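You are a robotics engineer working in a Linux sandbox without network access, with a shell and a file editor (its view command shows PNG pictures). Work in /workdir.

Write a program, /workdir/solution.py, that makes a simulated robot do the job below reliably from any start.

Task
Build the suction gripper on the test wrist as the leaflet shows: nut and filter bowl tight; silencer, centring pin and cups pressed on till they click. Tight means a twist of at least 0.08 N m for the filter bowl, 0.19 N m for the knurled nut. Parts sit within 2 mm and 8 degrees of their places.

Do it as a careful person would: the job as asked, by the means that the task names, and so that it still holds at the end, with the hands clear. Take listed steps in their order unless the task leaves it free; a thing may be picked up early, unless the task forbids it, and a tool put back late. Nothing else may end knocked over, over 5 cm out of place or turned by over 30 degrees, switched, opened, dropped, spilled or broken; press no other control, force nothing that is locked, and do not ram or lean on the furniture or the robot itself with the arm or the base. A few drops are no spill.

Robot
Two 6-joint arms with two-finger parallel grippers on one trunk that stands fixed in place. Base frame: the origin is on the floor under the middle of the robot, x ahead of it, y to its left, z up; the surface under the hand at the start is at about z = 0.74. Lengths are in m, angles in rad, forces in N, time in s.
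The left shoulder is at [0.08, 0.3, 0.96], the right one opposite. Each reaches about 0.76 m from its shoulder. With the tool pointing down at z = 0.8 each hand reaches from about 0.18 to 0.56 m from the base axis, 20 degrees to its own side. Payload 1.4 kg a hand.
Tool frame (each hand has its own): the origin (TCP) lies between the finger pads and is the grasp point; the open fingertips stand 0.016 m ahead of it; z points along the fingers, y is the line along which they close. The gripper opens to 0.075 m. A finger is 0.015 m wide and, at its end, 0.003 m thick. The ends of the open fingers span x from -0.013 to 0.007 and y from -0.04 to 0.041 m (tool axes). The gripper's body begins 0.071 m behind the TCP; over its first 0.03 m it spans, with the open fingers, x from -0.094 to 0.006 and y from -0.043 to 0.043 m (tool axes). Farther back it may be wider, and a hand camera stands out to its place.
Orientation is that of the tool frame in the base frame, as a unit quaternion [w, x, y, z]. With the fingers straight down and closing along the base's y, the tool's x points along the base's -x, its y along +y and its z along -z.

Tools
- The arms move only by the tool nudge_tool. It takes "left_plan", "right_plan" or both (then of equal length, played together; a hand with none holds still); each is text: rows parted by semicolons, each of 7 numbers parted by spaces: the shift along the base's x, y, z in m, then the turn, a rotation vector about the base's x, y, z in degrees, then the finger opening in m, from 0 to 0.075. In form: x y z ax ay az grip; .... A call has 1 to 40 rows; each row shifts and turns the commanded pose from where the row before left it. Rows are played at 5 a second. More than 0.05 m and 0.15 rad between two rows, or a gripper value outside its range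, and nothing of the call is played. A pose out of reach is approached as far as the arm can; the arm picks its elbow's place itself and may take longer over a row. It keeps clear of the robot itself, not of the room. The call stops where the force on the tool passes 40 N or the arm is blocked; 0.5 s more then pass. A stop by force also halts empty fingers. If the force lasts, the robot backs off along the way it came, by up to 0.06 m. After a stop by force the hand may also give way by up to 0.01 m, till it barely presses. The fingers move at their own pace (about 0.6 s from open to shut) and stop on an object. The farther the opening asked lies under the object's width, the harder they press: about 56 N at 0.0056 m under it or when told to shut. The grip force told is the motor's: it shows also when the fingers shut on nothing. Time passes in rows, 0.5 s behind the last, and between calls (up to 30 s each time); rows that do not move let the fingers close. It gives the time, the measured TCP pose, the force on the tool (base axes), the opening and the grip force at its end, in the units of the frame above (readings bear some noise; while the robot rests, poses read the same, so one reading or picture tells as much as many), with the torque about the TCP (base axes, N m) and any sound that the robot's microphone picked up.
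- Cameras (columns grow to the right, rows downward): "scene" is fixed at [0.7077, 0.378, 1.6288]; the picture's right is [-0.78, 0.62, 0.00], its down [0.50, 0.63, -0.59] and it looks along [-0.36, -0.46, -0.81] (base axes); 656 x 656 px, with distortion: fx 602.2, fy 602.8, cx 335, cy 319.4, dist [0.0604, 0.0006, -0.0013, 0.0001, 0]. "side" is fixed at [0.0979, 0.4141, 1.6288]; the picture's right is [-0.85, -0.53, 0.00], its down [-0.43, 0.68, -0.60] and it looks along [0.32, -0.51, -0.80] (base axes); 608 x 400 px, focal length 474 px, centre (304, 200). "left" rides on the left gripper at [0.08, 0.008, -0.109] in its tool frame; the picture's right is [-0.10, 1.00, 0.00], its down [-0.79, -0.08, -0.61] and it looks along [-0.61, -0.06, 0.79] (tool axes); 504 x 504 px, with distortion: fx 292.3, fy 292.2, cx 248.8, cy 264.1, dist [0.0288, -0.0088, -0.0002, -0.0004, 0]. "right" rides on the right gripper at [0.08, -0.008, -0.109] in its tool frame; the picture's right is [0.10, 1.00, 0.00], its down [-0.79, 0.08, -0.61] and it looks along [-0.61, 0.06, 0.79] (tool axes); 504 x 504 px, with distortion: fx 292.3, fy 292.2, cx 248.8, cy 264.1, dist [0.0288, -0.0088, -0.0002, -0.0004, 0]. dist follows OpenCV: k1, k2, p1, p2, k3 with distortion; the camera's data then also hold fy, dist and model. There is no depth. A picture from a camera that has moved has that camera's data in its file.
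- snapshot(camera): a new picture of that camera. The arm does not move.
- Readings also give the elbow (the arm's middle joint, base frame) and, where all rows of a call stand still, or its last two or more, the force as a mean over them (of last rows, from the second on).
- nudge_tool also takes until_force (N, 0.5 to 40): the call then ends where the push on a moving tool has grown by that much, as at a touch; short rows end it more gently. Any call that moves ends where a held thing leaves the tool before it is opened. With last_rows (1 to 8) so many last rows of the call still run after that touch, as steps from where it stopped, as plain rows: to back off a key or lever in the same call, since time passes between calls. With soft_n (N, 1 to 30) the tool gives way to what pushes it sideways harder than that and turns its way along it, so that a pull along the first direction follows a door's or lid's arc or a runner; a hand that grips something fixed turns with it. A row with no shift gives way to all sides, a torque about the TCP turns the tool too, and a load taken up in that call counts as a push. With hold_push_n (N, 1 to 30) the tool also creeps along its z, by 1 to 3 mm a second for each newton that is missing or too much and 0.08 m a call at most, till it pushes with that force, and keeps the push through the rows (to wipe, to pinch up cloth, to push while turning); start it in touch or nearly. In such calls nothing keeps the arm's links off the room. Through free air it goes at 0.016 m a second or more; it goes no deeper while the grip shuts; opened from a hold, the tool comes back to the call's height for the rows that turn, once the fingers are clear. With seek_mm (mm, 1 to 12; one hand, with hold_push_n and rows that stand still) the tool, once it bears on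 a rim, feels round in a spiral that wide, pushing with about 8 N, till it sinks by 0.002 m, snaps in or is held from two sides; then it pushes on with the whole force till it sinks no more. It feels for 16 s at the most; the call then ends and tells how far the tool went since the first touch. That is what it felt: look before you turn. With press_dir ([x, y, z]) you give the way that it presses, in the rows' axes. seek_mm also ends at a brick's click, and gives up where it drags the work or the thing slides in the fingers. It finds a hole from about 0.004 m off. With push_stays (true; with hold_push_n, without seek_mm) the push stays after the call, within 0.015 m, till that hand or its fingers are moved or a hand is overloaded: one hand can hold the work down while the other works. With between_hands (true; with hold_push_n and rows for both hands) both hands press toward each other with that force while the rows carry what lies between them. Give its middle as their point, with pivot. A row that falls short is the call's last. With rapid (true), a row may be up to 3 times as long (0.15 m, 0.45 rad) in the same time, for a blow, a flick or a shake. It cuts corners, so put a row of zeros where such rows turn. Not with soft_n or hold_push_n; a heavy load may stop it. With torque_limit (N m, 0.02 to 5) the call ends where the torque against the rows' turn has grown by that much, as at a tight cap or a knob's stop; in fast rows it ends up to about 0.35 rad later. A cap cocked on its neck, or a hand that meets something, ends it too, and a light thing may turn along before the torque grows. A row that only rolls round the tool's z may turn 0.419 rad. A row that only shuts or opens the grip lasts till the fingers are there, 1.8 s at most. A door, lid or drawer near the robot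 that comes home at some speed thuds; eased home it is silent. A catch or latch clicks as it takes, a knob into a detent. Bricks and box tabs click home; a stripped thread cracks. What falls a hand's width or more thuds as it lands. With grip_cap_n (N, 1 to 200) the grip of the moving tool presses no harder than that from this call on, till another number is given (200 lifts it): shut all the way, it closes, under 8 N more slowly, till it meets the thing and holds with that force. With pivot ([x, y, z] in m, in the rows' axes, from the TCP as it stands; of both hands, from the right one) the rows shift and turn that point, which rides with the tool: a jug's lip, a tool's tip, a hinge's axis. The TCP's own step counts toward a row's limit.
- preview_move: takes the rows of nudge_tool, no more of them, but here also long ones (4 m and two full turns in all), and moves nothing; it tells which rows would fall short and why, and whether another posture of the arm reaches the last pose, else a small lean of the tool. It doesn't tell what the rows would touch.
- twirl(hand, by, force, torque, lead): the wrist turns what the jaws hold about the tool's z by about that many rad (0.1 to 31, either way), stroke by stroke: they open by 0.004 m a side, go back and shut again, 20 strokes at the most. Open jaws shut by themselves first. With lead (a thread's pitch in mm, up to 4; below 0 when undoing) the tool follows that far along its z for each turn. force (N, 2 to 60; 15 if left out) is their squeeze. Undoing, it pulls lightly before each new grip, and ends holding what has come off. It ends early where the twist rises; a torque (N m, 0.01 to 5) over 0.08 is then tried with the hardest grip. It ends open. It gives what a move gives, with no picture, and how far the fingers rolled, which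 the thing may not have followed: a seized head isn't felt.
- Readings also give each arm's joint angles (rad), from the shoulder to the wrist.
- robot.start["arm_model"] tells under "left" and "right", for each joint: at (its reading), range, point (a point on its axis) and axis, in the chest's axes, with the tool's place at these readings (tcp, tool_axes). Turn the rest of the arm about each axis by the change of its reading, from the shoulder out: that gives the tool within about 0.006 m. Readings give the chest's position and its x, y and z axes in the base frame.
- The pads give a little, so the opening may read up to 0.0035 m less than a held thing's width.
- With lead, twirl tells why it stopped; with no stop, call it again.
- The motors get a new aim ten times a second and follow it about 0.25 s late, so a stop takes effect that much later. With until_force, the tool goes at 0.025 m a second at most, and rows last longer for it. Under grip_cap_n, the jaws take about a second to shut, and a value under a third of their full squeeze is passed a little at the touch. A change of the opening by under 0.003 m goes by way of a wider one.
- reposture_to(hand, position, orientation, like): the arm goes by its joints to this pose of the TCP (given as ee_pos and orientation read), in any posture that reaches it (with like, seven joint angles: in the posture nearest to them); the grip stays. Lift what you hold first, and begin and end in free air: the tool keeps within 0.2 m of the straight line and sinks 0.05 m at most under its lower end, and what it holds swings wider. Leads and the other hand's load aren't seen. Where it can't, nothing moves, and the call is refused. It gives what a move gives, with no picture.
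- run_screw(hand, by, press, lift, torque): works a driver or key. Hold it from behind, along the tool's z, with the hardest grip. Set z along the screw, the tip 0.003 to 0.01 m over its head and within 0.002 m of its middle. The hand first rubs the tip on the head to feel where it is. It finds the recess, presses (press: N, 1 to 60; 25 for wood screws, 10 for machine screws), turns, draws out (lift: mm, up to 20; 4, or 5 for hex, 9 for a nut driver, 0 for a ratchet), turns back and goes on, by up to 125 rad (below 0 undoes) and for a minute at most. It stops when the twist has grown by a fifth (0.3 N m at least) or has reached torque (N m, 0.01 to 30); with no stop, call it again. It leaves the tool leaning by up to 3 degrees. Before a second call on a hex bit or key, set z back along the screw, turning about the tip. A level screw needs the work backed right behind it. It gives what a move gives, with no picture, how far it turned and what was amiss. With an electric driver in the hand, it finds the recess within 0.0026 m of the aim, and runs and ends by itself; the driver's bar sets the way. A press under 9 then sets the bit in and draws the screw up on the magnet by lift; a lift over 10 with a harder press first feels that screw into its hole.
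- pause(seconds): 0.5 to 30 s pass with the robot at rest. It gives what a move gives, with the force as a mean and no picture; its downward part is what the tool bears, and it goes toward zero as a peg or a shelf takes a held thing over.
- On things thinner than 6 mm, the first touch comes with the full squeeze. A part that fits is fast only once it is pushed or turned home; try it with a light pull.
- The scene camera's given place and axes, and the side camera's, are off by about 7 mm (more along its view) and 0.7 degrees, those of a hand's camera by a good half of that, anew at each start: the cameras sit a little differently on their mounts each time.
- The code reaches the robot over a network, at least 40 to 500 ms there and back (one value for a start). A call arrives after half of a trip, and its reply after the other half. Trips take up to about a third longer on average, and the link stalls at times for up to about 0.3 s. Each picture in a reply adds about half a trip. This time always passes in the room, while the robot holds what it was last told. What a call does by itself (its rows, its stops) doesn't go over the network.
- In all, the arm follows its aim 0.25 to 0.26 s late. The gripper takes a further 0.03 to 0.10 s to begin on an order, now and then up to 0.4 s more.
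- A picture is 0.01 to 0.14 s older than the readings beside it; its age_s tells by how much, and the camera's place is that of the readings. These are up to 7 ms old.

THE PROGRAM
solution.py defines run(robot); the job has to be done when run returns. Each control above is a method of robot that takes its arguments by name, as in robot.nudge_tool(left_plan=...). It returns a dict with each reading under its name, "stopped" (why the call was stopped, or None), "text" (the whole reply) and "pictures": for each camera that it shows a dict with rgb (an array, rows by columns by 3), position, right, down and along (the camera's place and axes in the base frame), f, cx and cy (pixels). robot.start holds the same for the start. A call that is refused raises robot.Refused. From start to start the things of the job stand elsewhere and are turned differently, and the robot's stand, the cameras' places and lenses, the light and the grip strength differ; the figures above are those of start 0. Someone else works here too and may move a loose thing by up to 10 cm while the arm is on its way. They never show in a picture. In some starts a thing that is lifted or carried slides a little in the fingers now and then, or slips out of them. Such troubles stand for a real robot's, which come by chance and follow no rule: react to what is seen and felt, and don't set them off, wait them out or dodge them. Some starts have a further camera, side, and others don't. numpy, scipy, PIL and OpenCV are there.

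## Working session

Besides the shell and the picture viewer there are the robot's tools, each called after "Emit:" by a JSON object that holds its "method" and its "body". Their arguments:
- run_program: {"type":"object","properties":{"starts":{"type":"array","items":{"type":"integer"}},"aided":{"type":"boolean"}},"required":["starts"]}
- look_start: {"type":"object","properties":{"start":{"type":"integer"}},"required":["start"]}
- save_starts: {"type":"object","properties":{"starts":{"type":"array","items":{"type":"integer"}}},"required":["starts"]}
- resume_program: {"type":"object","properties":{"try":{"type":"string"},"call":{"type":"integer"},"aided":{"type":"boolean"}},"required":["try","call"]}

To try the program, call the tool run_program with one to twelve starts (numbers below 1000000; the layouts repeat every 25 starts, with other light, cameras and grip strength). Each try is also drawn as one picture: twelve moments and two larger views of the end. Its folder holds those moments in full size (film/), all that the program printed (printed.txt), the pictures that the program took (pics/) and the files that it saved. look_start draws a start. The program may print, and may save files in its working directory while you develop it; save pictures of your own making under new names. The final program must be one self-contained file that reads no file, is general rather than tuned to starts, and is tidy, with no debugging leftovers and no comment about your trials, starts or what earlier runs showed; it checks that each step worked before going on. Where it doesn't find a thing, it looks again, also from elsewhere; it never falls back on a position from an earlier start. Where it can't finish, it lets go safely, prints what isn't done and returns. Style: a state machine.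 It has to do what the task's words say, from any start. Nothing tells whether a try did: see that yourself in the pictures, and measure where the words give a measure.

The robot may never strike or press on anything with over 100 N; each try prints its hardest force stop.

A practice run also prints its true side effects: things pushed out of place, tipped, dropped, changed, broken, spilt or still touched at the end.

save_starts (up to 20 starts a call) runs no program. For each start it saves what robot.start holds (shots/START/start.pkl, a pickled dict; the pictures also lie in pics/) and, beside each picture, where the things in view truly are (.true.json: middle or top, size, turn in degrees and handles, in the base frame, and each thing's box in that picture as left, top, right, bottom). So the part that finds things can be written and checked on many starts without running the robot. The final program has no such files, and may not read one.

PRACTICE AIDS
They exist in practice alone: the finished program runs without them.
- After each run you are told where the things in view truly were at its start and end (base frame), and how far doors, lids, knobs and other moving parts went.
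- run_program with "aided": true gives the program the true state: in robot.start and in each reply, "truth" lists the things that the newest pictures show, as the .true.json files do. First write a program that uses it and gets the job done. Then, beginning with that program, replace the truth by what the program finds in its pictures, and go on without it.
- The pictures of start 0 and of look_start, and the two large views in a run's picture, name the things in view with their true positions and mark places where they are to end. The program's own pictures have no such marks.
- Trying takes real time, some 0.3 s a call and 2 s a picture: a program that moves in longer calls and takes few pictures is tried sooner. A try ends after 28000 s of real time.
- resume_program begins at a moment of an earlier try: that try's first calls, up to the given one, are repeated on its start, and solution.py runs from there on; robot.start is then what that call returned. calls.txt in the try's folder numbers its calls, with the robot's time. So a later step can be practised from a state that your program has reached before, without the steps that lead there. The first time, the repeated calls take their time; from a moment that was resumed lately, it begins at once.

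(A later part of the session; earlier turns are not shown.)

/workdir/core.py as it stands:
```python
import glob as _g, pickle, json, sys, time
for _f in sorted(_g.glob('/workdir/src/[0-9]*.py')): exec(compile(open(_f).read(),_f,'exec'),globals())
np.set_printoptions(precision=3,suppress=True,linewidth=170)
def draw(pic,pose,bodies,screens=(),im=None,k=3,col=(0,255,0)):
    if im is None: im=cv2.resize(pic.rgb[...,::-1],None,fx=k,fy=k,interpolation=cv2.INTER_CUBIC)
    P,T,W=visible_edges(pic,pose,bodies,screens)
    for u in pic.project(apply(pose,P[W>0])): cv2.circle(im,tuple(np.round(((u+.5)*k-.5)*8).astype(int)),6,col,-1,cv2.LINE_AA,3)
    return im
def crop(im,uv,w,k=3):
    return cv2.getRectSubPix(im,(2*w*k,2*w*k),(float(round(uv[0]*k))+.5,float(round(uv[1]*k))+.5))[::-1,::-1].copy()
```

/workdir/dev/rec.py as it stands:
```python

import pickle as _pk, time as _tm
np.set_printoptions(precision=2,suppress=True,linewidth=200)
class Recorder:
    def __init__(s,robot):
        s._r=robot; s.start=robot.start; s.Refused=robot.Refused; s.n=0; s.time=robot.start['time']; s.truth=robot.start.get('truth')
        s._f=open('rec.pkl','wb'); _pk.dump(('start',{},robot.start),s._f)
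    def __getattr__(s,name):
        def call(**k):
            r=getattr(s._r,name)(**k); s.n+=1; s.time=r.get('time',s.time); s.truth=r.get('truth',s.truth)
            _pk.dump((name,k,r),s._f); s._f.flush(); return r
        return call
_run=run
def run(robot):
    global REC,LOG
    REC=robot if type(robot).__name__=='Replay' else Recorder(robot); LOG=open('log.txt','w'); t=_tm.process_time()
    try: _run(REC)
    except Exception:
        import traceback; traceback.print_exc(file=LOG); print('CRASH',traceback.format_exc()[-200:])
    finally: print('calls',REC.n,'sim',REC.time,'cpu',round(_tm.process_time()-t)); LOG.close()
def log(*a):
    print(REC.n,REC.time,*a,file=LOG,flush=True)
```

```bash
cd /workdir && cat src/60_arm.py src/25_parts.py dev/drops2.py dev/trace.py
```

```text
# ---------------------------------------------------------------- driving an arm

WIDE_OPEN, CLEAR = 0.075, 0.03
STIFFNESS = np.array([80.0, 80.0, 80.0, 10.0, 10.0, 10.0])
JOINT_JUMP = 0.004
SHOULDER = np.eye(6)[1]
BLOCKED_LAG = np.array([18, 22, 22, 30, 30, 30]) * 0.001


def read_pose(reply, side):
    w, x, y, z = reply[side + "_orientation"]
    return frame(reply[side + "_ee_pos"], Rotation.from_quat([x, y, z, w]).as_matrix())


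def base_step(pose, other):
    """Shift and turn from one pose to the other, in base axes."""
    return np.r_[other[:3, 3] - pose[:3, 3], rotation_vector(other[:3, :3] @ pose[:3, :3].T)]


def eased(rows):
    even = np.arange(1, rows + 1) / rows
    return (1 - np.cos(np.pi * even)) * 0.35 + 0.3 * even


class Stopped(Trouble):
    """The robot ended a move early."""


class Friction:
    """For each joint, the middle and half the width of the band within which its aim doesn't move it."""

    def __init__(self):
        self.band = np.c_[[0, -3, -3, 0, 0, 0], [7, 23, 14, 18, 13, 13]] * 0.001
        self.covariance = np.tile(np.diag([0.005, 0.004]) ** 2, (6, 1, 1))

    def lead(self, signs):
        return self.band[:, 0] + signs * self.band[:, 1]

    def drift(self, amount):
        self.covariance += amount * np.diag([0.003, 0.0015]) ** 2

    def learn(self, lags, signs):
        """Takes in the lags of the joints that have just come to rest in free air."""
        for joint in np.flatnonzero(signs):
            rates, covariance = np.array([1, signs[joint]]), self.covariance[joint]
            gain = covariance @ rates / (rates @ covariance @ rates + 0.002 ** 2)
            self.band[joint] += gain * np.clip(lags[joint] - rates @ self.band[joint], -0.015, 0.015)
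            covariance -= np.outer(gain, rates @ covariance)
        self.band[:, 1] = np.maximum(self.band[:, 1], 0.002)


class Arm:
    """Plays joint paths. The aim runs ahead of each moving joint by what its friction takes."""

    def __init__(self, robot, world, side):
        self.robot, self.side, self.chain = robot, side, Chain(robot.start, side)
        tool = read_pose(robot.start, side)
        self.aim = self.chain.solve(tool)[0]
        self.hand = Hand(world, self.chain, self.aim)
        self.mount = inverse(tool) @ Picture(robot.start["pictures"][side]).pose
        self.camera = Body(world, None, self.hand, self.mount, spread((2, 2.2, 4.5), 0.25))
        self.semblance, self.friction = Semblance(world), Friction()
        self.grip, self.load, self.touching, self.clicked = WIDE_OPEN, None, False, False
        self.read(robot.start)
        self.reset_aim()

    @property
    def joints(self):
        return self.hand.joints

    @property
    def lag(self):
        return self.aim - self.joints - self.sag(self.joints)

    @property
    def blocked(self):
        """Whether more than friction holds a joint back."""
        return (np.abs(self.lag - self.friction.lead(0)) - self.friction.band[:, 1] > BLOCKED_LAG).any()

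    def sag(self, joints):
        """How far the aim must lie off the joints to bear the load."""
        return self.chain.rates(joints)[2] / STIFFNESS * self.load.kind.weight if self.load else 0.0

    def read(self, reply):
        self.reply, self.opening = reply, reply[self.side + "_opening"]
        self.listen(reply)
        self.hand.shape = hand_shape(round(self.opening / MM, 1), camera=False)
        self.hand.move(self.chain.solve(read_pose(reply, self.side))[0])
        return reply

    def listen(self, reply):
        heard = [line for line in reply.get("text", "").splitlines() if line.startswith("heard")]
        self.clicked |= any("snap" in line or "click" in line for line in heard)
        return reply

    def reset_aim(self):
        """Makes the place where the arm rests its aim again; after a stop, the aim isn't known."""
        reply = self.read(self.robot.pause(seconds=0.5))
        self.aim = self.joints
        with contextlib.suppress(self.robot.Refused):
            self.read(self.robot.reposture_to(hand=self.side, position=reply[self.side + "_ee_pos"],
                                              orientation=reply[self.side + "_orientation"],
                                              like=reply[self.side + "_joint angles"]))

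    def picture(self):
        picture = Picture(self.listen(self.robot.snapshot(camera=self.side))["pictures"][self.side])
        self.hand.move(self.chain.solve(picture.pose @ inverse(self.mount))[0])
        return picture

    def play(self, aims, grips=None, touching=False, **options):
        """Sends the aims as rows, in as many calls as it takes."""
        rows, last = [], self.aim
        for aim, grip in zip(aims, np.broadcast_to(self.grip if grips is None else grips, len(aims))):
            step = base_step(self.chain.pose(last), self.chain.pose(aim))
            parts = int(max(np.linalg.norm(step[:3]) / 0.048, np.linalg.norm(step[3:]) / 0.145)
                        / (3 if options.get("rapid") else 1)) + 1
            rows += [np.r_[step[:3] / parts, step[3:] / parts / DEG, grip]] * parts
            last, self.grip = aim, grip
        self.aim = last
        for first in range(0, len(rows), 40):
            plan = "; ".join(" ".join(f"{value:.7f}" for value in row) for row in rows[first:first + 40])
            reply = self.read(self.robot.nudge_tool(**{self.side + "_plan": plan}, **options))
            if reply["stopped"] or "out of reach" in reply["text"]:
                self.reset_aim()
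                self.hand.strain(3)
                self.touching = True
                raise Stopped(reply["stopped"] or f"the {self.side} arm fell short")
        if touching or self.touching:
            self.hand.strain(3 if touching else 1)
        self.touching = touching
        return self.reply

    def leading(self, path):
        """The aims that make the joints follow a path of readings, and the way in which each last moves."""
        aims, last, signs = [], self.joints, np.zeros(6)
        rest = np.clip(self.lag, self.friction.lead(-1), self.friction.lead(1))
        for joints in path:
            signs = np.where(np.abs(joints - last) < 2e-5, signs, np.sign(joints - last))
            aims.append(joints + self.sag(joints) + np.where(signs, self.friction.lead(signs), rest))
            last = joints
        return np.array(aims), signs

    def follow(self, path, force=0.0, touching=False, **options):
        """Moves along a path. A downward force on the load grows evenly on the way."""
        start, (aims, signs) = self.joints, self.leading(path)
        if force:
            rates = self.chain.rates(self.joints, self.load.pose[:3, 3] if self.load else None)
            aims = aims - np.outer(np.linspace(0, force, len(aims) + 1)[1:], rates[2] / STIFFNESS)
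        self.play(list(aims) + [aims[-1]], touching=touching or force > 0, **options)
        self.friction.drift(min(np.abs(self.joints - start).sum(), 1) + 0.05)
        if not self.touching:
            ran = signs * (self.joints - np.vstack([start, path])[-7:][0]) > JOINT_JUMP
            self.friction.learn(self.lag, signs * ran)

    def legs(self, stations, speed=1.0):
        """Rows of joints that pass the stations, slowing at each."""
        path, last = [], self.joints
        for station in stations:
            poses = self.chain.pose(np.linspace(last, station, 5))
            steps = np.array([base_step(a, b) for a, b in zip(poses, poses[1:])])
            length = max(np.linalg.norm(steps[:, :3], axis=1).sum() / 0.032,
                         np.linalg.norm(steps[:, 3:], axis=1).sum() / 0.1, np.abs(station - last).max() / 0.13)
            path += list(last + eased(int(length / speed) + 2)[:, None] * (station - last))
            last = station
        return path

    def line(self, pose, pace=0.012):
        """Rows of joints that take the tool straight to the pose."""
        start = self.hand.pose
        step = base_step(start, pose)
        shares = eased(int(max(np.linalg.norm(step[:3]) / pace, np.linalg.norm(step[3:]) / (5 * pace))) + 2)
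        poses = np.array([frame(start[:3, 3] + s * step[:3], rotation(s * step[3:]) @ start[:3, :3]) for s in shares])
        joints, room = self.hand.solve(poses)
        if room[-1] < 0.01:
            raise Trouble("a place is out of reach")
        return list(joints + shares[:, None] * (self.hand.joints_for(pose) - joints[-1]))

    def clear_of(self, pose):
        """The pose a little higher or, where that is out of reach, a little back along the fingers."""
        raised = shifted(pose, UP * CLEAR)
        return raised if self.hand.solve(raised)[1] > JOINT_ROOM else pose @ frame(-UP * CLEAR)

    def inch(self, step, rows=3, **options):
        """Moves some joints by a small step and leaves the others alone."""
        signs = np.sign(step)
        edge = self.joints + self.sag(self.joints) + self.friction.lead(signs)
        edge = np.where(signs * (edge - self.aim) > 0, edge, self.aim)
        self.play([edge + step * min(k / rows, 1) for k in range(rows + 2)], **options)

    def miss(self, pose, point):
        """Shift of a point of the tool and turn that are still needed to reach the pose, in base axes."""
        return np.r_[apply(pose, point) - apply(self.hand.pose, point), base_step(self.hand.pose, pose)[3:]]

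    def trim(self, pose, point, allowed, tries=4):
        """Brings a point of the tool to its place within the allowed errors, with as few joints as will do it."""
        for _ in range(tries):
            miss = self.miss(pose, point) / allowed
            if np.linalg.norm(miss) < 1 or self.blocked:
                break
            rates = self.chain.rates(self.joints, apply(self.hand.pose, point)) / allowed[:, None]
            choices = []
            for used in list(itertools.product((0, 1), repeat=6))[1:]:
                step = np.linalg.lstsq(rates * used, miss, rcond=1e-6)[0] * used
                scatter = np.where(np.abs(step) < JOINT_JUMP, 0.6, 0.4) * JOINT_JUMP * used
                choices.append((((miss - rates @ step) ** 2).sum() + ((rates * scatter) ** 2).sum(), step))
            step = min(choices, key=lambda choice: choice[0])[1]
            self.inch(step - (self.hand.bend(self.joints + 2 * step) - self.hand.bent) * (step != 0))

    def relax(self, opening=None):
        """Takes all strain out of the arm, then moves the fingers."""
        aim = self.joints + self.friction.lead(0)
        self.play([self.aim + share * (aim - self.aim) for share in (0.5, 1, 1)])
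        if opening is not None:
            self.set_grip(opening)

    def set_grip(self, opening, **options):
        self.play([self.aim], opening, touching=self.touching, **options)
# ---------------------------------------------------------------- the parts, the fixtures and the hand

MAT = 1.2
DOWNWARD = np.diag([-1.0, 1.0, -1.0])
SQUARE = np.array([(1, 1), (-1, 1), (-1, -1), (1, -1)])
STEM_PLACES = 25.46 * SQUARE
COUPLING_PINS = [(-20, 0), (14, 0)]
EJECTOR_PINS = [(0, -12), (0, 12)]
FILTER_PLACE, NOZZLE_PLACE, DOWEL_PLACE = (-56, 0), (56, 0), (0, -20)


def wrist_shape(foot):
    plate = SQUARE * (55, 49.85)
    shape = Shape().outline(plate, 7.6).outline(plate, foot, 0.5).prism(plate, 0, 7.6)
    for corner in SQUARE * (47, 41.9):
        shape.turned([(3.9, 7.6, 0), (3.9, 10.9)], corner)
    shape.turned([(33, 7.6), (33, 14.6, 0), (35.1, 14.6), (35.1, 22.8), (35.1, 46.3), (31.4, 46.3, 0), (31.4, 55)])
    shape.turned([(3.93, 55), (3.93, 112.4), (3.93, 142.4, 0), (3.1, 145.2)])
    return shape.turned([(2.83, 55), (2.83, 62.7)], DOWEL_PLACE)


def rack_shape(foot):
    shape = Shape().outline(SQUARE * (100, 17), 15).prism(SQUARE * (100, 17), 0, 16)
    shape.outline(SQUARE * (113, 18), 3, 0.5).prism(SQUARE * (115, 18), 0, 7)
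    for k in range(-2, 3):
        shape.ring(5.2, 15, (40 * k, 0), 2)
    return shape


def board_shape(foot):
    """The leaflet's board, which leans back on a stand."""
    low, halfway, top = (np.array([(-211, 0, 2), (211, 0, 2)]) + np.array([0, 0.5, 0.866]) * h for h in (0, 200, 310))
    shape = Shape().line(*low, pitch=3).line(low[0], halfway[0], pitch=3).line(low[1], halfway[1], pitch=3)
    return shape.lump(np.vstack([low, top, low * (1, 1, 0), top * (1, 1, 0)]))


def coupling_shape(foot):
    shape = Shape().turned([(27.8, foot), (27.8, 12)]).ring(4, 12).ring(3, 12, DOWEL_PLACE)
    for place in COUPLING_PINS:
        shape.turned([(3, 12), (3, 19)], place)
    return shape


def ejector_shape(foot):
    outline = rounded_box(72, 18, 7.9)
    shape = Shape().outline(outline, 22).outline(outline, foot, 0.5).prism(outline, 0, 22)
    shape.ring(3.9, 22).ring(5.9, 22, NOZZLE_PLACE)
    for place in COUPLING_PINS:
        shape.ring(2.95, 22, place)
    for place in EJECTOR_PINS:
        shape.turned([(2.5, 22), (2.5, 29)], place)
    return shape.turned([(11, 22), (11, 27.5), (2.75, 27.5), (2.75, 43.8)], FILTER_PLACE)


def cross_shape(foot, height, bore):
    arc = np.linspace(-np.pi / 4, 3 * np.pi / 4, 11)
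    arm = np.vstack([(21.1, 6.96), np.c_[np.cos(arc), np.sin(arc)] * 10 + STEM_PLACES[0], (6.96, 21.1)])
    arms = [arm @ rotation(UP * k * np.pi / 2)[:2, :2].T for k in range(4)]
    shape = Shape().outline(np.vstack(arms), height).outline(np.vstack(arms), foot, 0.5).ring(4, height)
    shape.prism(np.vstack([arm[[0, -1]] for arm in arms]), 0, height)
    for arm, place in zip(arms, STEM_PLACES):
        shape.prism(arm[[0, 1, 3, 5, 7, 9, 11, 12]], 0, height).ring(bore, height, place)
    return shape


def manifold_shape(foot):
    return cross_shape(foot, 12, 4.9).ring(2.5, 12, EJECTOR_PINS[0]).ring(2.5, 12, EJECTOR_PINS[1])


def round_shape(profile, top_bore=0.0, mouth=0.0):
    def build(foot):
        shape = Shape().turned([(profile[0][0], foot)] + profile)
        for radius, z in ((top_bore, profile[-1][1]), (mouth * (not foot), 0)):
            if radius:
                shape.ring(radius, z)
        return shape
    return build


class Kind:
    """A sort of thing: its model, a point of telling colour, where the pads take it (width, heights), after what turn
    it looks the same and after what turn it can be gripped again. A round one may also lie on its side, at a lean, or
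    stand on its head, where the pads take it at the height given as inverted."""

    def __init__(self, name, build, colour, mark, width=0, heights=(), period=0.0, count=1, square=0.0, weight=0.0,
                 lean=90, inverted=None):
        self.name, self.period, self.count, self.square, self.weight = name, period, count, square, weight
        self.standing, self.shape = build(MAT).done(), build(0).done()
        self.colour, self.mark = colour, np.array(mark) * MM
        self.width, self.heights = width * MM, np.array(heights) * MM
        self.flip, self.inverted = frame(UP * self.shape.height, DOWNWARD), inverted and inverted * MM
        self.rests = [np.eye(4)] if period else [np.eye(4), lying(self.shape, lean * DEG)] + [self.flip] * bool(inverted)


def lying(shape, lean):
    """The pose in which a round part lies on its side."""
    axes = rotation((0, lean, 0))
    return frame(-UP * (shape.corners @ axes[2]).min(), axes)


WRIST = Kind("test wrist", wrist_shape, "steel", (0, 0, 55), period=2 * np.pi)
RACK = Kind("rack", rack_shape, "steel", (0, 0, 15), period=np.pi)
BOARD = Kind("leaflet", board_shape, "white", (0, 0, 2), period=2 * np.pi)
COUPLING = Kind("coupling", coupling_shape, "red", (0, 10, 12), 56, [4.5, 2.5, 6.5], 2 * np.pi, weight=1.0)
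EJECTOR = Kind("ejector body", ejector_shape, "brass", (-56, 0, 27.5), 36, [6, 11], 2 * np.pi, square=np.pi, weight=3.3)
MANIFOLD = Kind("manifold", manifold_shape, "black", (0, 0, 12), 42.2, [6.3], np.pi, square=np.pi / 2, weight=1.0)
KEEPER = Kind("keeper plate", lambda foot: cross_shape(foot, 8, 6), "brass", (0, 0, 8), 42.2, [1.8], np.pi / 2,
              square=np.pi / 2, weight=1.0)
ELEMENT = Kind("filter element", round_shape([(7.5, 20)], 2.9, 2.9), "white", (0, 0, 9), 15, [6, 11])
CARTRIDGE = Kind("nozzle cartridge", round_shape([(5.5, 24.2, 0), (5.7, 24.2, 2), (5.7, 29.2, 0), (5.3, 29.8)]), "green",
                 (0, 0, 27.5), 11.4, [18])
BOWL = Kind("filter bowl", round_shape([(14.3, 32.7)], mouth=12.3), "clear", (0, 0, 16), 28.6, [14], inverted=8)
SILENCER = Kind("silencer", round_shape([(9.65, 27.9)], mouth=6.3), "black", (0, 0, 14), 19.3, [11], inverted=6)
STEM = Kind("cup stem", round_shape([(4.6, 10.5, 0), (7.8, 10.5, 0.5), (7.8, 13.6), (5.95, 13.6, 0), (5.95, 35),
                                     (3.46, 35, 0), (3.46, 44.3)]), "steel", (0, 0, 22), 12, [21], count=4, lean=95)
NUT = Kind("knurled nut", round_shape([(8.5, 10.8, 0), (12, 10.8), (12, 22)], 4, 4), "brass", (0, 0, 11), 24, [10], inverted=2)
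PIN = Kind("centring pin", round_shape([(7.4, 12.2), (3, 12.2, 0), (3, 20.4, 0), (0.9, 24)], mouth=4.3), "white", (0, 0, 9), 14.8, [2.5, 6])
CUP = Kind("suction cup", round_shape([(8, 9.1, 0), (13, 12.4), (9.7, 16, 0), (13.85, 22.4)], mouth=3.5), "blue", (0, 0, 14), 27, [8],
           count=4, lean=76, inverted=2)
PLAIN_TUBES = {BOWL: 12.3 * MM, SILENCER: 6.3 * MM}
FIXTURES, FACING = [WRIST, RACK, BOARD], -np.pi / 2
PARTS = [COUPLING, EJECTOR, ELEMENT, CARTRIDGE, BOWL, SILENCER, MANIFOLD, STEM, KEEPER, NUT, PIN, CUP]

FINGER_Z = np.array([16, 12, 7, 1, -6, -14, -24, -36, -48, -61.5])
FINGER_FAR = np.array([-4.4, -8.2, -12.7, -17.9, -22.3, -27.5, -33.8, -41.7, -64, -92])
FINGER_NEAR = np.interp(FINGER_Z, [0, 16], [8.3, 6.1])
FINGER_THICK = np.array([2.6, 3, 3.3, 3.6, 4.7, 6.2, 10.5, 15.5, 20.5, 27])


@functools.lru_cache(64)
def hand_shape(opening, camera=True):
    """The gripper in the tool frame, for an opening in mm."""
    shape = Shape()
    far, near = np.c_[FINGER_FAR, 0 * FINGER_Z, FINGER_Z], np.c_[FINGER_NEAR, FINGER_THICK, FINGER_Z]
    corners = np.stack([far, far + near * (0, 1, 0), near, near * (1, 0, 1)], 1)
    for side in (-1, 1):
        outline = (np.vstack([far[7::-1], near[0] * (1, 0, 1), near[:9]]) + (0, opening / 2, 0)) * (1, side, 1)
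        for a, b in zip(outline, outline[1:]):
            shape.line(a, b, pitch=1.5)
        for rows in ([0, 3, 5], [5, 9]):
            shape.lump((corners[rows].reshape(-1, 3) + (0, opening / 2, 0)) * (1, side, 1))
    shape.prism(SQUARE * (51, 46) + (-44, 0), -190, FINGER_Z[-1])
    if camera:
        shape.prism(SQUARE * (21, 20) + (86, 0), -138, -100).prism(SQUARE * (35, 12) + (35, 0), -130, -104)
    return shape.done()
class Job(Job):
    """experiment: drop parts, and let the recovery stand them up"""
    def choose(self):
        d=self.__dict__
        rng=d.setdefault('rng',np.random.default_rng(int(abs(self.robot.start['truth'][0]['centre'][0]*1000+self.robot.start['truth'][1]['yaw']))))
        todo=d.setdefault('todo',list(DROPS))
        if self.attempts<14 and (self.unsure() or self.hints and self.missing() or any(p in self.early for p in self.loose())):
            r=super().choose()
            if r!=self.approach or self.part in self.early: return r
        if d.get('last'):
            k=d['last']; ps=self.loose(k); self.last=None
            if ps and self.go_to_view(d['spot'] if len(ps)>1 else ps[0].pose[:3,3],.3): self.look(self.arm)
            log('===== RESULT',k.name,'t %d attempts %d'%(REC.time-d['t0'],self.attempts),'missing',[m.name for m in self.missing()],'mine',[int(lean_of(p.pose)/DEG) for p in ps],'true',[t['tilt'] for t in REC.truth if t['name']==k.name])
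        self.setbacks=self.attempts=0; self.early=[]
        if not todo: return None
        ps=[p for p in self.loose(todo.pop(0)) if stands(p.pose) and p.sure]
        if not ps: return self.choose
        part=self.part=min(ps,key=lambda p:abs(p.pose[0,3]-.42)); self.seat=self.open_seat(part.kind)
        self.move=self.plan(part)
        if not self.move.arm: return self.choose
        self.approach(); self.take(part,self.move.grasp); arm=self.arm
        p=arm.hand.pose[:3,3]; to=np.r_[np.clip(p[0],.33,.45),p[1],p[2]+rng.choice([0.02,.04])]
        with contextlib.suppress(Trouble):
            self.travel(arm,frame(to,rotation(np.r_[rng.normal(size=2)*.3,0])@arm.hand.pose[:3,:3]))
        self.last,self.t0,self.spot=part.kind,REC.time,np.r_[part.pose[:2,3],TABLE]
        arm.set_grip(min(part.kind.width+.004,.075)); arm.set_grip(0.0)
        log('===== DROP',_nm(part)); raise Lost('dropped')
DROPS=[NUT,SILENCER,BOWL,CUP,PIN,CARTRIDGE,ELEMENT,STEM,NUT,SILENCER,CUP]
_wrap(Cell,'tell_ends',lambda s,r,pic,b:log('# ends',_nm(b),'lean %d way %.1f'%(lean_of(b.pose)/DEG,b.right_way)))
import sys as _sys
def mmdeg(v): return np.r_[v[:3]/MM,v[3:]/DEG]
def _nm(b): return b.kind.name.split()[-1][:4]
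def overlay(cell,arm,pic,k=2):
    im=cv2.resize(pic.rgb[...,::-1],None,fx=k,fy=k,interpolation=cv2.INTER_CUBIC)
    for b in cell.world.things():
        pose=inverse(arm.camera.pose)@b.pose
        if not pic.shows(apply(pose,b.shape.corners)).any(): continue
        P,T,W=visible_edges(pic,pose,[(b.shape,np.eye(4))],cell.screens(arm,b))
        for u in pic.project(apply(pose,P[W>0])): cv2.circle(im,tuple(np.round(((u+.5)*k-.5)*8).astype(int)),4,(0,255,0),-1,cv2.LINE_AA,3)
    return im[::-1,::-1]
def _state(arm):
    r=arm.reply; s=arm.side
    return '%s lag %s F %s T %s op %.1f/%d %s %s'%(s[0],((arm.aim-arm.joints)*1000).round().astype(int).tolist(),r[s+'_force'],r[s+'_wrist_torque'],r[s+'_opening']*1000,r[s+'_finger_force'],r['stopped'] or '',[l for l in r['text'].split('\n') if 'hear' in l] or '')
def _truth(part):
    T=[t for t in (REC.truth or []) if t['name']==part.kind.name]
    if not T: return ''
    c=apply(part.pose,part.kind.shape.middle*(0,0,1)); t=min(T,key=lambda t:np.linalg.norm(t['centre']-c))
    return 'true %s %s yaw %s tilt %s err %s'%(t['centre'],t['foot_top_z'],t['yaw'],t['tilt'],((c-t['centre'])*1000).round(1))
def _wrap(cls,name,after):
    f=getattr(cls,name)
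    def g(self,*a,**k):
        r=None
        try: r=f(self,*a,**k); return r
        finally: after(self,r,*a,**k)
    setattr(cls,name,g)
_SEEN={}; _VIEWS=open('views.pkl','wb')
def _see(self,r,arm,pic,body,slip=None):
    if r is not None: _SEEN[body]='%s:%s%.2f/%d/%d'%(_nm(body),'+' if r else '-',body.fit.support,body.fit.count,body.fit.surprise)
_wrap(Cell,'see',_see)
def _look(self,r,arm,part=None,*a,**k):
    import pickle
    log('  look',_SEEN.get(part,'?') if part else '',_SEEN.get(self.wrist,''),'%d/%d'%(sum('+' in v for v in _SEEN.values()),len(_SEEN)),*[v for b,v in _SEEN.items() if ':-' in v and b is not part and b is not self.wrist],_truth(part) if part else ''); _SEEN.clear()
    pickle.dump((REC.n,arm.side,arm.opening,arm.camera.pose,arm.hand.pose,[(b.kind.name,b.pose,b is part) for b in self.world.things()]),_VIEWS); _VIEWS.flush()
_wrap(Cell,'look',_look)
_wrap(Cell,'forget',lambda s,r,b:log('# forget',_nm(b),b.pose[:3,3].round(3).tolist(),b.sure))
def _disc(s,r,arm):
    for b in s.loose():
        if not b.sure and getattr(b,'_t',None) is not b.kind: b._t=b.kind; log('# new',_nm(b),b.pose[:3,3].round(3).tolist(),'tilt %d merit %.2f'%(lean_of(b.pose)/DEG,b.merit),_truth(b)[-38:])
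        if b.sure: b._t=None
_wrap(Cell,'discover',_disc)
_wrap(Arm,'play',lambda s,r,aims,*a,**k:log('   ',_sys._getframe(2).f_code.co_name,_sys._getframe(3).f_code.co_name,len(aims),_state(s)))
_wrap(Screwing,'turn',lambda s,r,*a,**k:log('*',_nm(s.part),_sys._getframe(2).f_code.co_name,r,'left %.1f angle %d/%d twist %.2f'%(s.left/MM,s.angle/DEG,s.sweep/DEG,s.twist),'CLICK' if s.arm.clicked else ''))
_wrap(Insertion,'look',lambda s,r:log('*',_nm(s.part),_sys._getframe(2).f_code.co_name if _sys._getframe(2).f_code.co_name!='past' else _sys._getframe(3).f_code.co_name+'?',r,mmdeg(s.offset).round(1),s.arm.reply[s.arm.side+'_force'],'CLICK' if s.arm.clicked else ''))
def _load(s,r,*a):
    p=s.arm.load; d=mmdeg(base_step(s._held,p.local)) if p and getattr(s,'_held',None) is not None else np.zeros(6)
    if p: s._held=p.local
    if np.abs(d/(1.5,1.5,1.5,3,3,3)).max()>1: log('# slid',_nm(p),d.round(1),r)
_wrap(Bench,'check_load',_load)
_wrap(Bench,'grip',lambda s,r,p:setattr(s,'_held',p.local))
def _move(s):
    m=s.move
    return '%s %s cost %.1f %s psi %d'%(_nm(s.part),'home' if m.home else 'aside',m.cost,m.arm.side,np.degrees(np.arctan2(-m.grasp[2,0],-m.grasp[2,2]))) if m and m.arm and s.part else ''
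_wrap(Job,'choose',lambda s,r:log('===== choose',r and r.__name__,_move(s),s.part.pose[:3,3].round(3).tolist() if s.part else ''))
_wrap(Job,'carry',lambda s,r:log('===== carry',_move(s)))
_wrap(Job,'check',lambda s,r:log('===== check',r and r.__name__))
_wrap(Insertion,'locate',lambda s,r:log('* locate',r,mmdeg(s.offset).round(1)))
_wrap(Job,'begin_survey',lambda s,r:log('===== survey',[k.name for k in s.missing()]))
_rec=Job.recover
def _recover(s):
    log('===== TROUBLE',s.trouble)
    if not isinstance(s.trouble,Trouble):
        import traceback; traceback.print_exception(s.trouble,file=LOG); log('===== BUG',repr(s.trouble)); print('BUG',repr(s.trouble)[:80])
    return _rec(s)
Job.recover=_recover
_wrap(Job,'abandon',lambda s,r:log('===== TROUBLE abandon'))
_wrap(Job,'finish',lambda s,r:log('===== finish',sum(x.done for x in s.seats)))
```

```bash
cd /workdir && cat build.py && cp solution.py /tmp/sol_026.py && python build.py dev/trace.py dev/drops2.py && diff /tmp/sol_026.py solution.py; ls -la src; ls runs | tail -12
```

```text
import glob,sys
files=sorted(glob.glob('/workdir/src/[0-9]*.py'))
if len(sys.argv)>1 and sys.argv[1]=='final': src='\n'.join(open(f).read() for f in files)
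else: src='\n'.join(open(f).read() for f in files+sys.argv[1:]+['/workdir/dev/rec.py'])
open('/workdir/solution.py','w').write(src)
total 156
drwxr-xr-x  2 agent agent  4096 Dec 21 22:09 .
drwxr-xr-x 10 agent agent  4096 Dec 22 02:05 ..
-rw-r--r--  1 agent agent   256 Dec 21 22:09 00_head.py
-rw-r--r--  1 agent agent  2386 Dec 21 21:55 10_frames.py
-rw-r--r--  1 agent agent  5712 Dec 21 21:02 20_shape.py
-rw-r--r--  1 agent agent  7756 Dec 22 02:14 25_parts.py
-rw-r--r--  1 agent agent 12182 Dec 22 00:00 30_picture.py
-rw-r--r--  1 agent agent  9164 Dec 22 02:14 35_search.py
-rw-r--r--  1 agent agent  5750 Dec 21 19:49 40_kinematics.py
-rw-r--r--  1 agent agent  9393 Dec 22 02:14 50_world.py
-rw-r--r--  1 agent agent 10731 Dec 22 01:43 60_arm.py
-rw-r--r--  1 agent agent 15015 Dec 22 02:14 70_plan.py
-rw-r--r--  1 agent agent  2096 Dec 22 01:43 75_seats.py
-rw-r--r--  1 agent agent  9498 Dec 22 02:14 80_cell.py
-rw-r--r--  1 agent agent 13775 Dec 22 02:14 85_skills.py
-rw-r--r--  1 agent agent  5995 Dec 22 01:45 87_screw.py
-rw-r--r--  1 agent agent 11967 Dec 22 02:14 90_job.py
024_start46
024_start47
025_start53
025_start58
025_start60
025_start61
025_start62
025_start63
026_start78
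026_start83
026_start85
026_start87
```

```bash
cd /workdir && for s in 78 83; do echo "#### $s"; grep -E "TROUBLE|BUG|=====" runs/026_start$s/log.txt | cut -c1-110 | head -75; done
```

```text
#### 78
22 40.1 ===== survey ['ejector body', 'filter bowl', 'manifold', 'cup stem', 'suction cup']
70 134.8 ===== DROP nut
70 134.8 ===== TROUBLE dropped
72 138.2 ===== choose g  
72 138.2 ===== survey ['knurled nut']
78 148.8 ===== RESULT knurled nut t 16 attempts 1 missing [] mine [0] true [0]
90 168.6 ===== DROP sile
90 168.6 ===== TROUBLE dropped
92 172.0 ===== choose g  
92 172.0 ===== survey ['silencer']
96 178.9 ===== choose approach sile aside cost 3.0 right psi -70 [0.423, -0.265, 0.749]
106 198.4 ===== carry sile aside cost 2.7 right psi -70
116 221.1 ===== choose g  
116 221.1 ===== survey []
120 228.5 ===== choose approach sile aside cost 2.7 left psi 85 [0.365, 0.137, 0.749]
125 248.4 ===== TROUBLE the silencer isn't where it was
127 253.1 ===== choose g  
127 253.1 ===== survey ['silencer']
135 273.8 ===== choose approach sile aside cost 4.2 left psi 51 [0.412, 0.217, 0.75]
142 290.3 ===== TROUBLE the hand doesn't get down to the silencer
144 294.6 ===== choose approach sile aside cost 2.9 right psi -44 [0.412, 0.216, 0.749]
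159 326.0 ===== carry sile aside cost 2.1 right psi -44
170 363.3 ===== choose g  
170 363.3 ===== survey []
174 372.5 ===== RESULT silencer t 206 attempts 8 missing [] mine [0] true [0]
191 401.4 ===== DROP bowl
191 401.4 ===== TROUBLE dropped
193 404.8 ===== choose g  
193 404.8 ===== survey ['filter bowl']
199 422.4 ===== choose approach bowl aside cost 5.0 right psi 89 [0.459, -0.283, 0.754]
209 441.4 ===== carry bowl aside cost 3.2 right psi 89
219 464.8 ===== choose g  
219 464.8 ===== survey []
223 470.8 ===== choose approach bowl aside cost 3.6 left psi -44 [0.283, -0.186, 0.753]
230 490.7 ===== TROUBLE the filter bowl isn't where it was
232 495.4 ===== choose g  
232 495.4 ===== survey ['filter bowl']
241 514.2 ===== choose approach bowl aside cost 3.5 right psi 50 [0.291, -0.154, 0.754]
252 537.2 ===== carry bowl aside cost 1.0 right psi 50
262 558.2 ===== choose g  
262 558.2 ===== survey []
266 566.6 ===== RESULT filter bowl t 167 attempts 7 missing [] mine [0] true [0]
278 584.5 ===== DROP cup
278 584.5 ===== TROUBLE dropped
280 587.8 ===== choose g  
280 587.8 ===== survey ['suction cup']
286 596.4 ===== RESULT suction cup t 14 attempts 1 missing [] mine [0, 0, 0, 0] true [0, 0]
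298 615.1 ===== DROP pin
298 615.1 ===== TROUBLE dropped
300 618.4 ===== choose g  
300 618.4 ===== survey ['centring pin']
306 627.6 ===== RESULT centring pin t 14 attempts 1 missing [] mine [0] true [0]
318 647.0 ===== DROP cart
318 647.0 ===== TROUBLE dropped
320 650.3 ===== choose g  
320 650.3 ===== survey ['nozzle cartridge']
328 662.1 ===== choose approach cart aside cost 4.9 right psi 126 [0.326, -0.292, 0.744]
330 670.2 ===== choose approach coup aside cost 3.9 left psi 35 [0.609, 0.02, 0.739]
332 681.3 ===== RESULT nozzle cartridge t 36 attempts 3 missing [] mine [122] true [90]
345 704.0 ===== DROP elem
345 704.0 ===== TROUBLE dropped
347 707.6 ===== choose g  
347 707.6 ===== survey ['filter element']
351 713.9 ===== choose approach elem aside cost 6.9 right psi 99 [0.437, -0.254, 0.747]
361 732.5 ===== carry elem aside cost 3.4 right psi 99
371 753.3 ===== choose g  
371 753.3 ===== survey ['nozzle cartridge']
375 760.9 ===== choose approach elem aside cost 3.3 left psi 77 [0.285, 0.133, 0.746]
388 781.6 ===== carry elem aside cost 3.2 left psi 77
398 795.7 ===== choose approach elem aside cost 3.5 left psi 78 [0.282, 0.136, 0.747]
408 809.6 ===== carry elem aside cost 3.2 left psi 78
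418 823.9 ===== choose approach elem aside cost 3.5 left psi 78 [0.283, 0.134, 0.747]
432 844.3 ===== carry elem aside cost 3.2 left psi 78
442 858.0 ===== choose approach elem aside cost 3.5 left psi 77 [0.284, 0.136, 0.747]
452 871.8 ===== carry elem aside cost 3.2 left psi 77
#### 83
22 38.6 ===== survey ['coupling', 'ejector body', 'filter element', 'nozzle cartridge', 'manifold', 'cup stem'
79 153.2 ===== DROP nut
79 153.2 ===== TROUBLE dropped
81 156.6 ===== choose g  
81 156.6 ===== survey ['knurled nut']
85 162.3 ===== choose approach nut aside cost 5.6 right psi 101 [0.466, -0.342, 0.752]
97 185.7 ===== carry nut aside cost 3.3 right psi 102
107 202.6 ===== choose approach nut aside cost 4.1 right psi 103 [0.421, -0.382, 0.751]
118 223.2 ===== carry nut aside cost 3.7 right psi 103
128 248.3 ===== choose approach nut aside cost 7.0 left psi -43 [0.446, 0.018, 0.751]
133 264.9 ===== choose approach nut aside cost 4.3 right psi 110 [0.443, 0.013, 0.753]
146 295.0 ===== carry nut aside cost 12.6 right psi 110
156 322.9 ===== choose approach nut aside cost 3.8 right psi 93 [0.425, -0.386, 0.751]
168 342.8 ===== carry nut aside cost 3.7 right psi 93
178 360.8 ===== choose approach nut aside cost 4.0 right psi 88 [0.42, -0.382, 0.751]
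191 383.8 ===== carry nut aside cost 12.7 right psi 87
201 401.4 ===== choose approach nut aside cost 3.2 right psi 93 [0.422, -0.386, 0.751]
213 420.3 ===== carry nut aside cost 3.7 right psi 92
223 438.4 ===== choose approach nut aside cost 3.5 right psi 88 [0.422, -0.385, 0.751]
233 456.7 ===== carry nut aside cost 3.2 right psi 88
243 471.9 ===== choose approach nut aside cost 3.5 right psi 88 [0.421, -0.384, 0.751]
253 488.5 ===== carry nut aside cost 3.2 right psi 87
263 502.0 ===== choose approach nut aside cost 4.0 right psi 88 [0.423, -0.387, 0.751]
274 519.3 ===== carry nut aside cost 3.7 right psi 87
284 534.1 ===== choose approach nut aside cost 4.1 right psi 87 [0.422, -0.386, 0.75]
295 552.8 ===== carry nut aside cost 3.7 right psi 87
305 568.0 ===== choose approach nut aside cost 4.1 right psi 89 [0.422, -0.385, 0.751]
315 584.8 ===== carry nut aside cost 3.2 right psi 88
325 601.6 ===== choose approach nut aside cost 4.0 right psi 94 [0.343, -0.524, 0.75]
336 617.7 ===== TROUBLE stopped in row 7 (right hand): the held thing left the tool; the commanded pose is now
338 621.0 ===== RESULT knurled nut t 469 attempts 14 missing ['knurled nut'] mine [] true [90]
350 641.8 ===== DROP sile
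350 641.8 ===== TROUBLE dropped
352 645.2 ===== choose g  
352 645.2 ===== survey ['silencer', 'knurled nut']
360 660.7 ===== choose approach sile aside cost 3.5 left psi 105 [0.389, -0.032, 0.75]
375 686.2 ===== carry sile aside cost 2.9 left psi 105
385 701.2 ===== choose g  
385 701.2 ===== survey []
387 704.0 ===== choose approach sile aside cost 3.1 left psi 112 [0.438, -0.024, 0.749]
400 725.2 ===== carry sile aside cost 2.9 left psi 112
410 740.1 ===== choose g  
410 740.1 ===== survey ['filter bowl']
414 746.7 ===== choose approach sile aside cost 4.4 right psi -92 [0.442, -0.043, 0.75]
429 776.0 ===== carry sile aside cost 3.3 right psi -92
439 794.3 ===== choose g  
439 794.3 ===== survey []
443 804.8 ===== choose approach sile aside cost 13.3 right psi -90 [0.421, -0.386, 0.75]
453 824.6 ===== carry sile aside cost 12.7 right psi -90
463 840.7 ===== choose g  
463 840.7 ===== survey []
465 843.3 ===== choose approach sile aside cost 12.7 right psi -85 [0.422, -0.386, 0.749]
475 856.9 ===== carry sile aside cost 12.7 right psi -85
485 869.9 ===== choose g  
485 869.9 ===== survey []
487 872.3 ===== choose approach sile aside cost 3.8 right psi -85 [0.421, -0.385, 0.749]
499 889.4 ===== carry sile aside cost 3.7 right psi -85
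509 904.6 ===== choose g  
509 904.6 ===== survey []
513 909.0 ===== choose approach sile aside cost 13.2 right psi -90 [0.427, -0.386, 0.749]
523 924.2 ===== carry sile aside cost 3.8 right psi -90
535 949.3 ===== RESULT silencer t 310 attempts 14 missing [] mine [89] true [90]
549 969.9 ===== DROP bowl
549 969.9 ===== TROUBLE dropped
551 973.3 ===== choose g  
551 973.3 ===== survey ['filter bowl']
631 1144.2 ===== choose approach sile aside cost 3.9 right psi -43 [0.422, -0.067, 0.75]
641 1161.9 ===== carry sile aside cost 3.4 right psi -45
651 1176.5 ===== choose g  
651 1176.5 ===== survey []
653 1180.8 ===== choose approach sile aside cost 3.0 right psi -43 [0.445, -0.044, 0.75]
664 1199.5 ===== carry sile aside cost 1.8 right psi -44
674 1227.2 ===== choose g  
674 1227.2 ===== survey []
676 1233.1 ===== choose approach nut aside cost 4.3 right psi 52 [0.385, -0.551, 0.752]
```

```bash
cd /workdir && cat dev/plan_all.py src/10_frames.py src/40_kinematics.py
```

```text
exec(open('/workdir/core.py').read()); exec(open('/workdir/dev/aid.py').read())
import json,glob,pickle
WP={9:(.441,-.351),14:(.493,-.053),18:(.493,.047),24:(.493,-.303)}
W={n:WP.get(n,(.493,y)) for n,y in WR.values()}
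BD={2:(.175,.022,5.2),1:(.172,.018,-4.7),20:(.122,-.014,5.1),10:(.168,-.1,-.8),24:(.176,-.104,1),11:(.193,-.021,0),6:(.156,.038,-2.6),14:(.148,-.035,2.5),7:(.185,-.043,-1),18:(.178,-.049,4),9:(.159,-.092,-2.7),19:(.168,-.056,0)}
def truth(n):
    T={}
    for m in (n,n+25):
      for f in glob.glob(f'/workdir/shots/{m}/pics/*.true.json'):
        for t in json.load(open(f))['things']: T[t['name'],tuple(np.round(t['centre'],2))]=t
    return list(T.values())
def setup(n):
    start=pickle.load(open(f'/workdir/shots/{n}/start.pkl','rb')); cell=Job(type('R',(),dict(start=start,pause=lambda **k:start,reposture_to=lambda **k:start,Refused=KeyError))); w=cell.world
    cell.wrist=Body(w,WRIST,w.table,frame((*W[n],0),yaw=-np.pi/2),spread(1,1)); Body(w,RACK,cell.wrist,frame(RACK_PLACE),spread(1,1)); T=truth(n); aided_add(cell,T)
    if n in BD: Body(w,BOARD,w.table,frame((W[n][0]+BD[n][0],W[n][1]+BD[n][1],0),yaw=(BD[n][2]-90)*DEG),spread(1,1))
    for t in T:
        if t['tilt']>20:
            R=rotation(UP*{1:57,7:74}[n]*DEG)@rotation((0,t['tilt']*DEG,0)); Body(w,STEM,w.table,frame(np.array(t['centre'])-UP*TABLE-R@(0,0,.022),R),spread(1,1))
    return cell
tilt=lambda m:'%s%d'%(m.arm.side[0],round(np.degrees(np.arctan2(-m.grasp[2,0],-m.grasp[2,2]))))
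def one(n):
    c=setup(n); w=c.world; s='%2d'%n; t=time.time(); c.unseen=0
    for b in w.things(): b.sure=True
    c.survey()
    while True:
        seat=c.open_seat()
        if not seat: break
        part=None
        if c.loose(seat.kind):
            try: c.choose(); part=c.part; m=c.move
            except GiveUp as e: s+=' '+seat.kind.name.split()[-1][:3]+':NONE'; part=c.loose(seat.kind)[0]; m=None
            if m and (not m.home or m.cost>3): s+=' %s%s:%s!%.0f%s'%(part.kind.name.split()[-1][:3],'*'*(part.kind is not seat.kind),tilt(m),m.cost,'' if m.home else '>' if stands(m.goal) else '_')
            if m and not m.home: part.local=inverse(w.table.pose)@m.goal; c.early=[p for p in c.early if p is not part or not stands(p.pose)]; continue
        part=part or Body(w,seat.kind,w.table,frame(),spread(1,1))
        part.put(c.carrier_of(seat),seat.local,spread(1,1)); part.seat=seat; seat.part=part; c.seat=seat; c.done()
    return s+' %ds'%(time.time()-t)
if __name__=='__main__':
    import multiprocessing as mp
    for s in mp.Pool(2).imap(one,[int(a) for a in sys.argv[1:]] or range(25)): print(s,flush=True)
# ---------------------------------------------------------------- frames

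MM = 0.001
DEG = np.pi / 180
UP = np.array([0.0, 0.0, 1.0])
TABLE = 0.74


class Trouble(Exception):
    """A step didn't work out."""


def unit(v):
    return v / np.maximum(np.linalg.norm(v, axis=-1, keepdims=True), 1e-12)


def wrap(angle, period=2 * np.pi):
    return (angle + period / 2) % period - period / 2


def rotation(vector):
    return cv2.Rodrigues(np.array(vector, float))[0]


def rotation_vector(matrix):
    return Rotation.from_matrix(matrix).as_rotvec()


def frame(position=(0, 0, 0), axes=None, yaw=0.0):
    pose = np.eye(4)
    pose[:3, :3] = rotation(UP * yaw) if axes is None else axes
    pose[:3, 3] = position
    return pose


def inverse(pose):
    return frame(-pose[:3, :3].T @ pose[:3, 3], pose[:3, :3].T)


def apply(pose, points):
    return np.asarray(points) @ pose[:3, :3].T + pose[:3, 3]


def shifted(pose, shift):
    return frame(pose[:3, 3] + shift, pose[:3, :3])


def nudged(pose, step):
    """The pose after a small shift and turn, both in its own axes."""
    return pose @ frame(step[:3], rotation(step[3:]))


def step_between(pose, other):
    relative = inverse(pose) @ other
    return np.r_[relative[:3, 3], rotation_vector(relative[:3, :3])]


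def skew(v):
    return np.array([[0, -v[2], v[1]], [v[2], 0, -v[0]], [-v[1], v[0], 0]])


def adjoint(pose):
    """Takes a small step in the pose's own axes to the same step in the outer frame."""
    axes = pose[:3, :3]
    return np.block([[axes, skew(pose[:3, 3]) @ axes], [np.zeros((3, 3)), axes]])


def yaw_of(pose):
    return np.arctan2(pose[1, 0] - pose[0, 1], pose[0, 0] + pose[1, 1])


def lean_of(pose):
    return np.arccos(np.clip(pose[2, 2], -1, 1))


def stands(pose):
    return pose[2, 2] > 0.95


def spread(shift, turn):
    """Covariance of a small step, from deviations in mm and degrees."""
    return np.diag(np.r_[np.broadcast_to(shift, 3) * MM, np.broadcast_to(turn, 3) * DEG] ** 2)


def in_own_axes(pose, covariance):
    """The covariance of a step in the outer frame's axes, in those of the pose."""
    axes = np.kron(np.eye(2), pose[:3, :3])
    return axes.T @ covariance @ axes


def about(point, covariance):
    """The covariance of a step whose turns go round the point instead of the origin."""
    return adjoint(frame(point)) @ covariance @ adjoint(frame(point)).T

# ---------------------------------------------------------------- kinematics

REAL_JOINTS = [0, 1, 3, 4, 5, 6]
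MIDDLE = np.array([0, 0, 0, 0, np.pi / 2, 0])
TOOL_DOWN = np.array([0, 0.46, 1.64, 1.04, np.pi / 2, 0])
JOINT_ROOM = 0.07
HAND_BALLS = np.array([(77, 0, -127, 30), (-40, 0, -40, 80)]) * MM
TRUNK_CORNER, POST_RADIUS = np.array([0.104, 0.125, -0.104]), 0.064


def turn_about(axis, angles):
    """Rotation matrices about x (0), y (1) or z (2), one for each angle."""
    matrix = np.zeros(np.shape(angles) + (3, 3))
    a, b = (axis + 1) % 3, (axis + 2) % 3
    matrix[..., axis, axis] = 1
    matrix[..., a, a] = matrix[..., b, b] = np.cos(angles)
    matrix[..., b, a] = np.sin(angles)
    matrix[..., a, b] = -matrix[..., b, a]
    return matrix


class Chain:
    """An arm's geometry: a swivel, three pitch joints, a side swing and a roll. All methods take batches."""

    def __init__(self, start, side):
        model = start["arm_model"][side]
        chest = frame(start["chest position"], np.array(start["chest axes"], float).T)
        mirror = np.sign(-model["axis"][0][2]) ** np.array([1, 0, 0, 0, 1, 1])
        at = (np.array(model["at"])[REAL_JOINTS] - MIDDLE) * mirror + MIDDLE
        points = apply(chest, np.array(model["point"])[REAL_JOINTS])
        axes = unit(np.array(model["axis"])[REAL_JOINTS] @ chest[:3, :3].T)
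        tool = chest @ frame(model["tcp"], np.array(model["tool_axes"]).T)
        self.limits = np.sort((np.array(model["range"])[REAL_JOINTS].T - MIDDLE) * mirror + MIDDLE, axis=0).T
        self.root = np.r_[points[0, :2], points[1, 2]]
        self.offset = np.linalg.norm(points[1] - self.root)
        wrist = points[4] + axes[4] * ((points[5] - points[4]) @ axes[4])
        links = np.diff(np.vstack([points[1:4], wrist]), axis=0)
        self.lengths = np.linalg.norm(links, axis=1)
        level = links @ turn_about(2, -at[0])
        self.bends = wrap(np.arctan2(level[:, 0], level[:, 2]) - np.cumsum(at[1:4])) * (1, 1, 0)
        self.wrist = apply(inverse(tool), wrist) * (1, 0, 1)

    def forward(self, joints):
        """Tool pose, and a point on and the direction of each joint's axis."""
        swivel = turn_about(2, -joints[..., 0])
        pitches = np.cumsum(joints[..., 1:4], -1) + self.bends
        points = [np.broadcast_to(self.root, swivel[..., 0].shape), self.root + self.offset * swivel[..., 0]]
        for k, length in enumerate(self.lengths):
            pitch = pitches[..., k, None]
            points.append(points[-1] + length * (np.sin(pitch) * swivel[..., 0] + np.cos(pitch) * UP))
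        pitched = swivel @ turn_about(1, pitches[..., 2])
        axes = pitched @ turn_about(0, np.pi / 2 - joints[..., 4]) @ turn_about(2, -joints[..., 5])
        pose = np.zeros(axes.shape[:-2] + (4, 4))
        pose[..., :3, :3], pose[..., :3, 3], pose[..., 3, 3] = axes, points[-1] - axes @ self.wrist, 1
        directions = [-swivel[..., 2]] + [swivel[..., 1]] * 3 + [-pitched[..., 0], -axes[..., 2]]
        return pose, np.stack(points + points[-1:], -2), np.stack(directions, -2)

    def pose(self, joints):
        return self.forward(joints)[0]

    def rates(self, joints, point=None):
        """Shift of the point (the TCP if none) and turn of the tool for each joint, in base axes: (6, 6)."""
        pose, points, directions = self.forward(joints)
        return np.c_[np.cross(directions, (pose[:3, 3] if point is None else point) - points), directions].T

    def trunk_gap(self, joints):
        """How far the hand stays from the trunk's slab and from the posts that the arms stand on."""
        pose = self.pose(joints)
        balls = HAND_BALLS[:, :3] @ np.swapaxes(pose[..., :3, :3], -1, -2) + pose[..., None, :3, 3]
        balls[..., 1] = np.abs(balls[..., 1])
        balls -= np.abs(self.root)
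        beyond = balls - TRUNK_CORNER
        slab = np.linalg.norm(np.maximum(beyond, 0), axis=-1) + np.minimum(beyond.max(-1), 0)
        return (np.minimum(slab, np.hypot(balls[..., 0], balls[..., 1]) - POST_RADIUS) - HAND_BALLS[:, 3]).min(-1)

    def room(self, joints):
        """What is left (rad, or its like) before a joint's limit or the trunk stops the arm."""
        room = np.minimum(joints - self.limits[:, 0], self.limits[:, 1] - joints).min(-1)
        return np.minimum(room, JOINT_ROOM + 5 * self.trunk_gap(joints))

    def solve(self, pose, offsets=0.0):
        """Joints, less offsets, for a tool pose, and the room that they leave, also to a straight elbow."""
        axes = pose[..., :3, :3]
        wrist = pose[..., :3, 3] + axes @ self.wrist - self.root
        swivel = -np.arctan2(wrist[..., 1], wrist[..., 0])
        axes = turn_about(2, swivel) @ axes
        swing = np.arccos(np.clip(-axes[..., 1, 2], -1, 1))
        pitch = np.arctan2(axes[..., 0, 2], axes[..., 2, 2]) % (2 * np.pi)
        roll = np.arctan2(-(rest := np.swapaxes(turn_about(1, pitch) @ turn_about(0, np.pi / 2 - swing), -1, -2)
                            @ axes)[..., 1, 0], rest[..., 0, 0])
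        upper, lower, last = self.lengths
        out = np.hypot(wrist[..., 0], wrist[..., 1]) - self.offset - last * np.sin(pitch)
        up = wrist[..., 2] - last * np.cos(pitch)
        stretch = (out ** 2 + up ** 2 - upper ** 2 - lower ** 2) / (2 * upper * lower)
        bend = np.arccos(np.clip(stretch, -1, 1))
        shoulder = np.arctan2(out, up) - np.arctan2(lower * np.sin(bend), upper + lower * np.cos(bend))
        sums = np.stack([shoulder, shoulder + bend, pitch], -1) - self.bends
        joints = np.concatenate([swivel[..., None], np.diff(sums, prepend=0), np.stack([swing, roll], -1)], -1)
        joints = joints - offsets
        return joints, np.minimum(self.room(joints), 0.5 * (bend - 0.3) - np.maximum(stretch - 1, 0))
```

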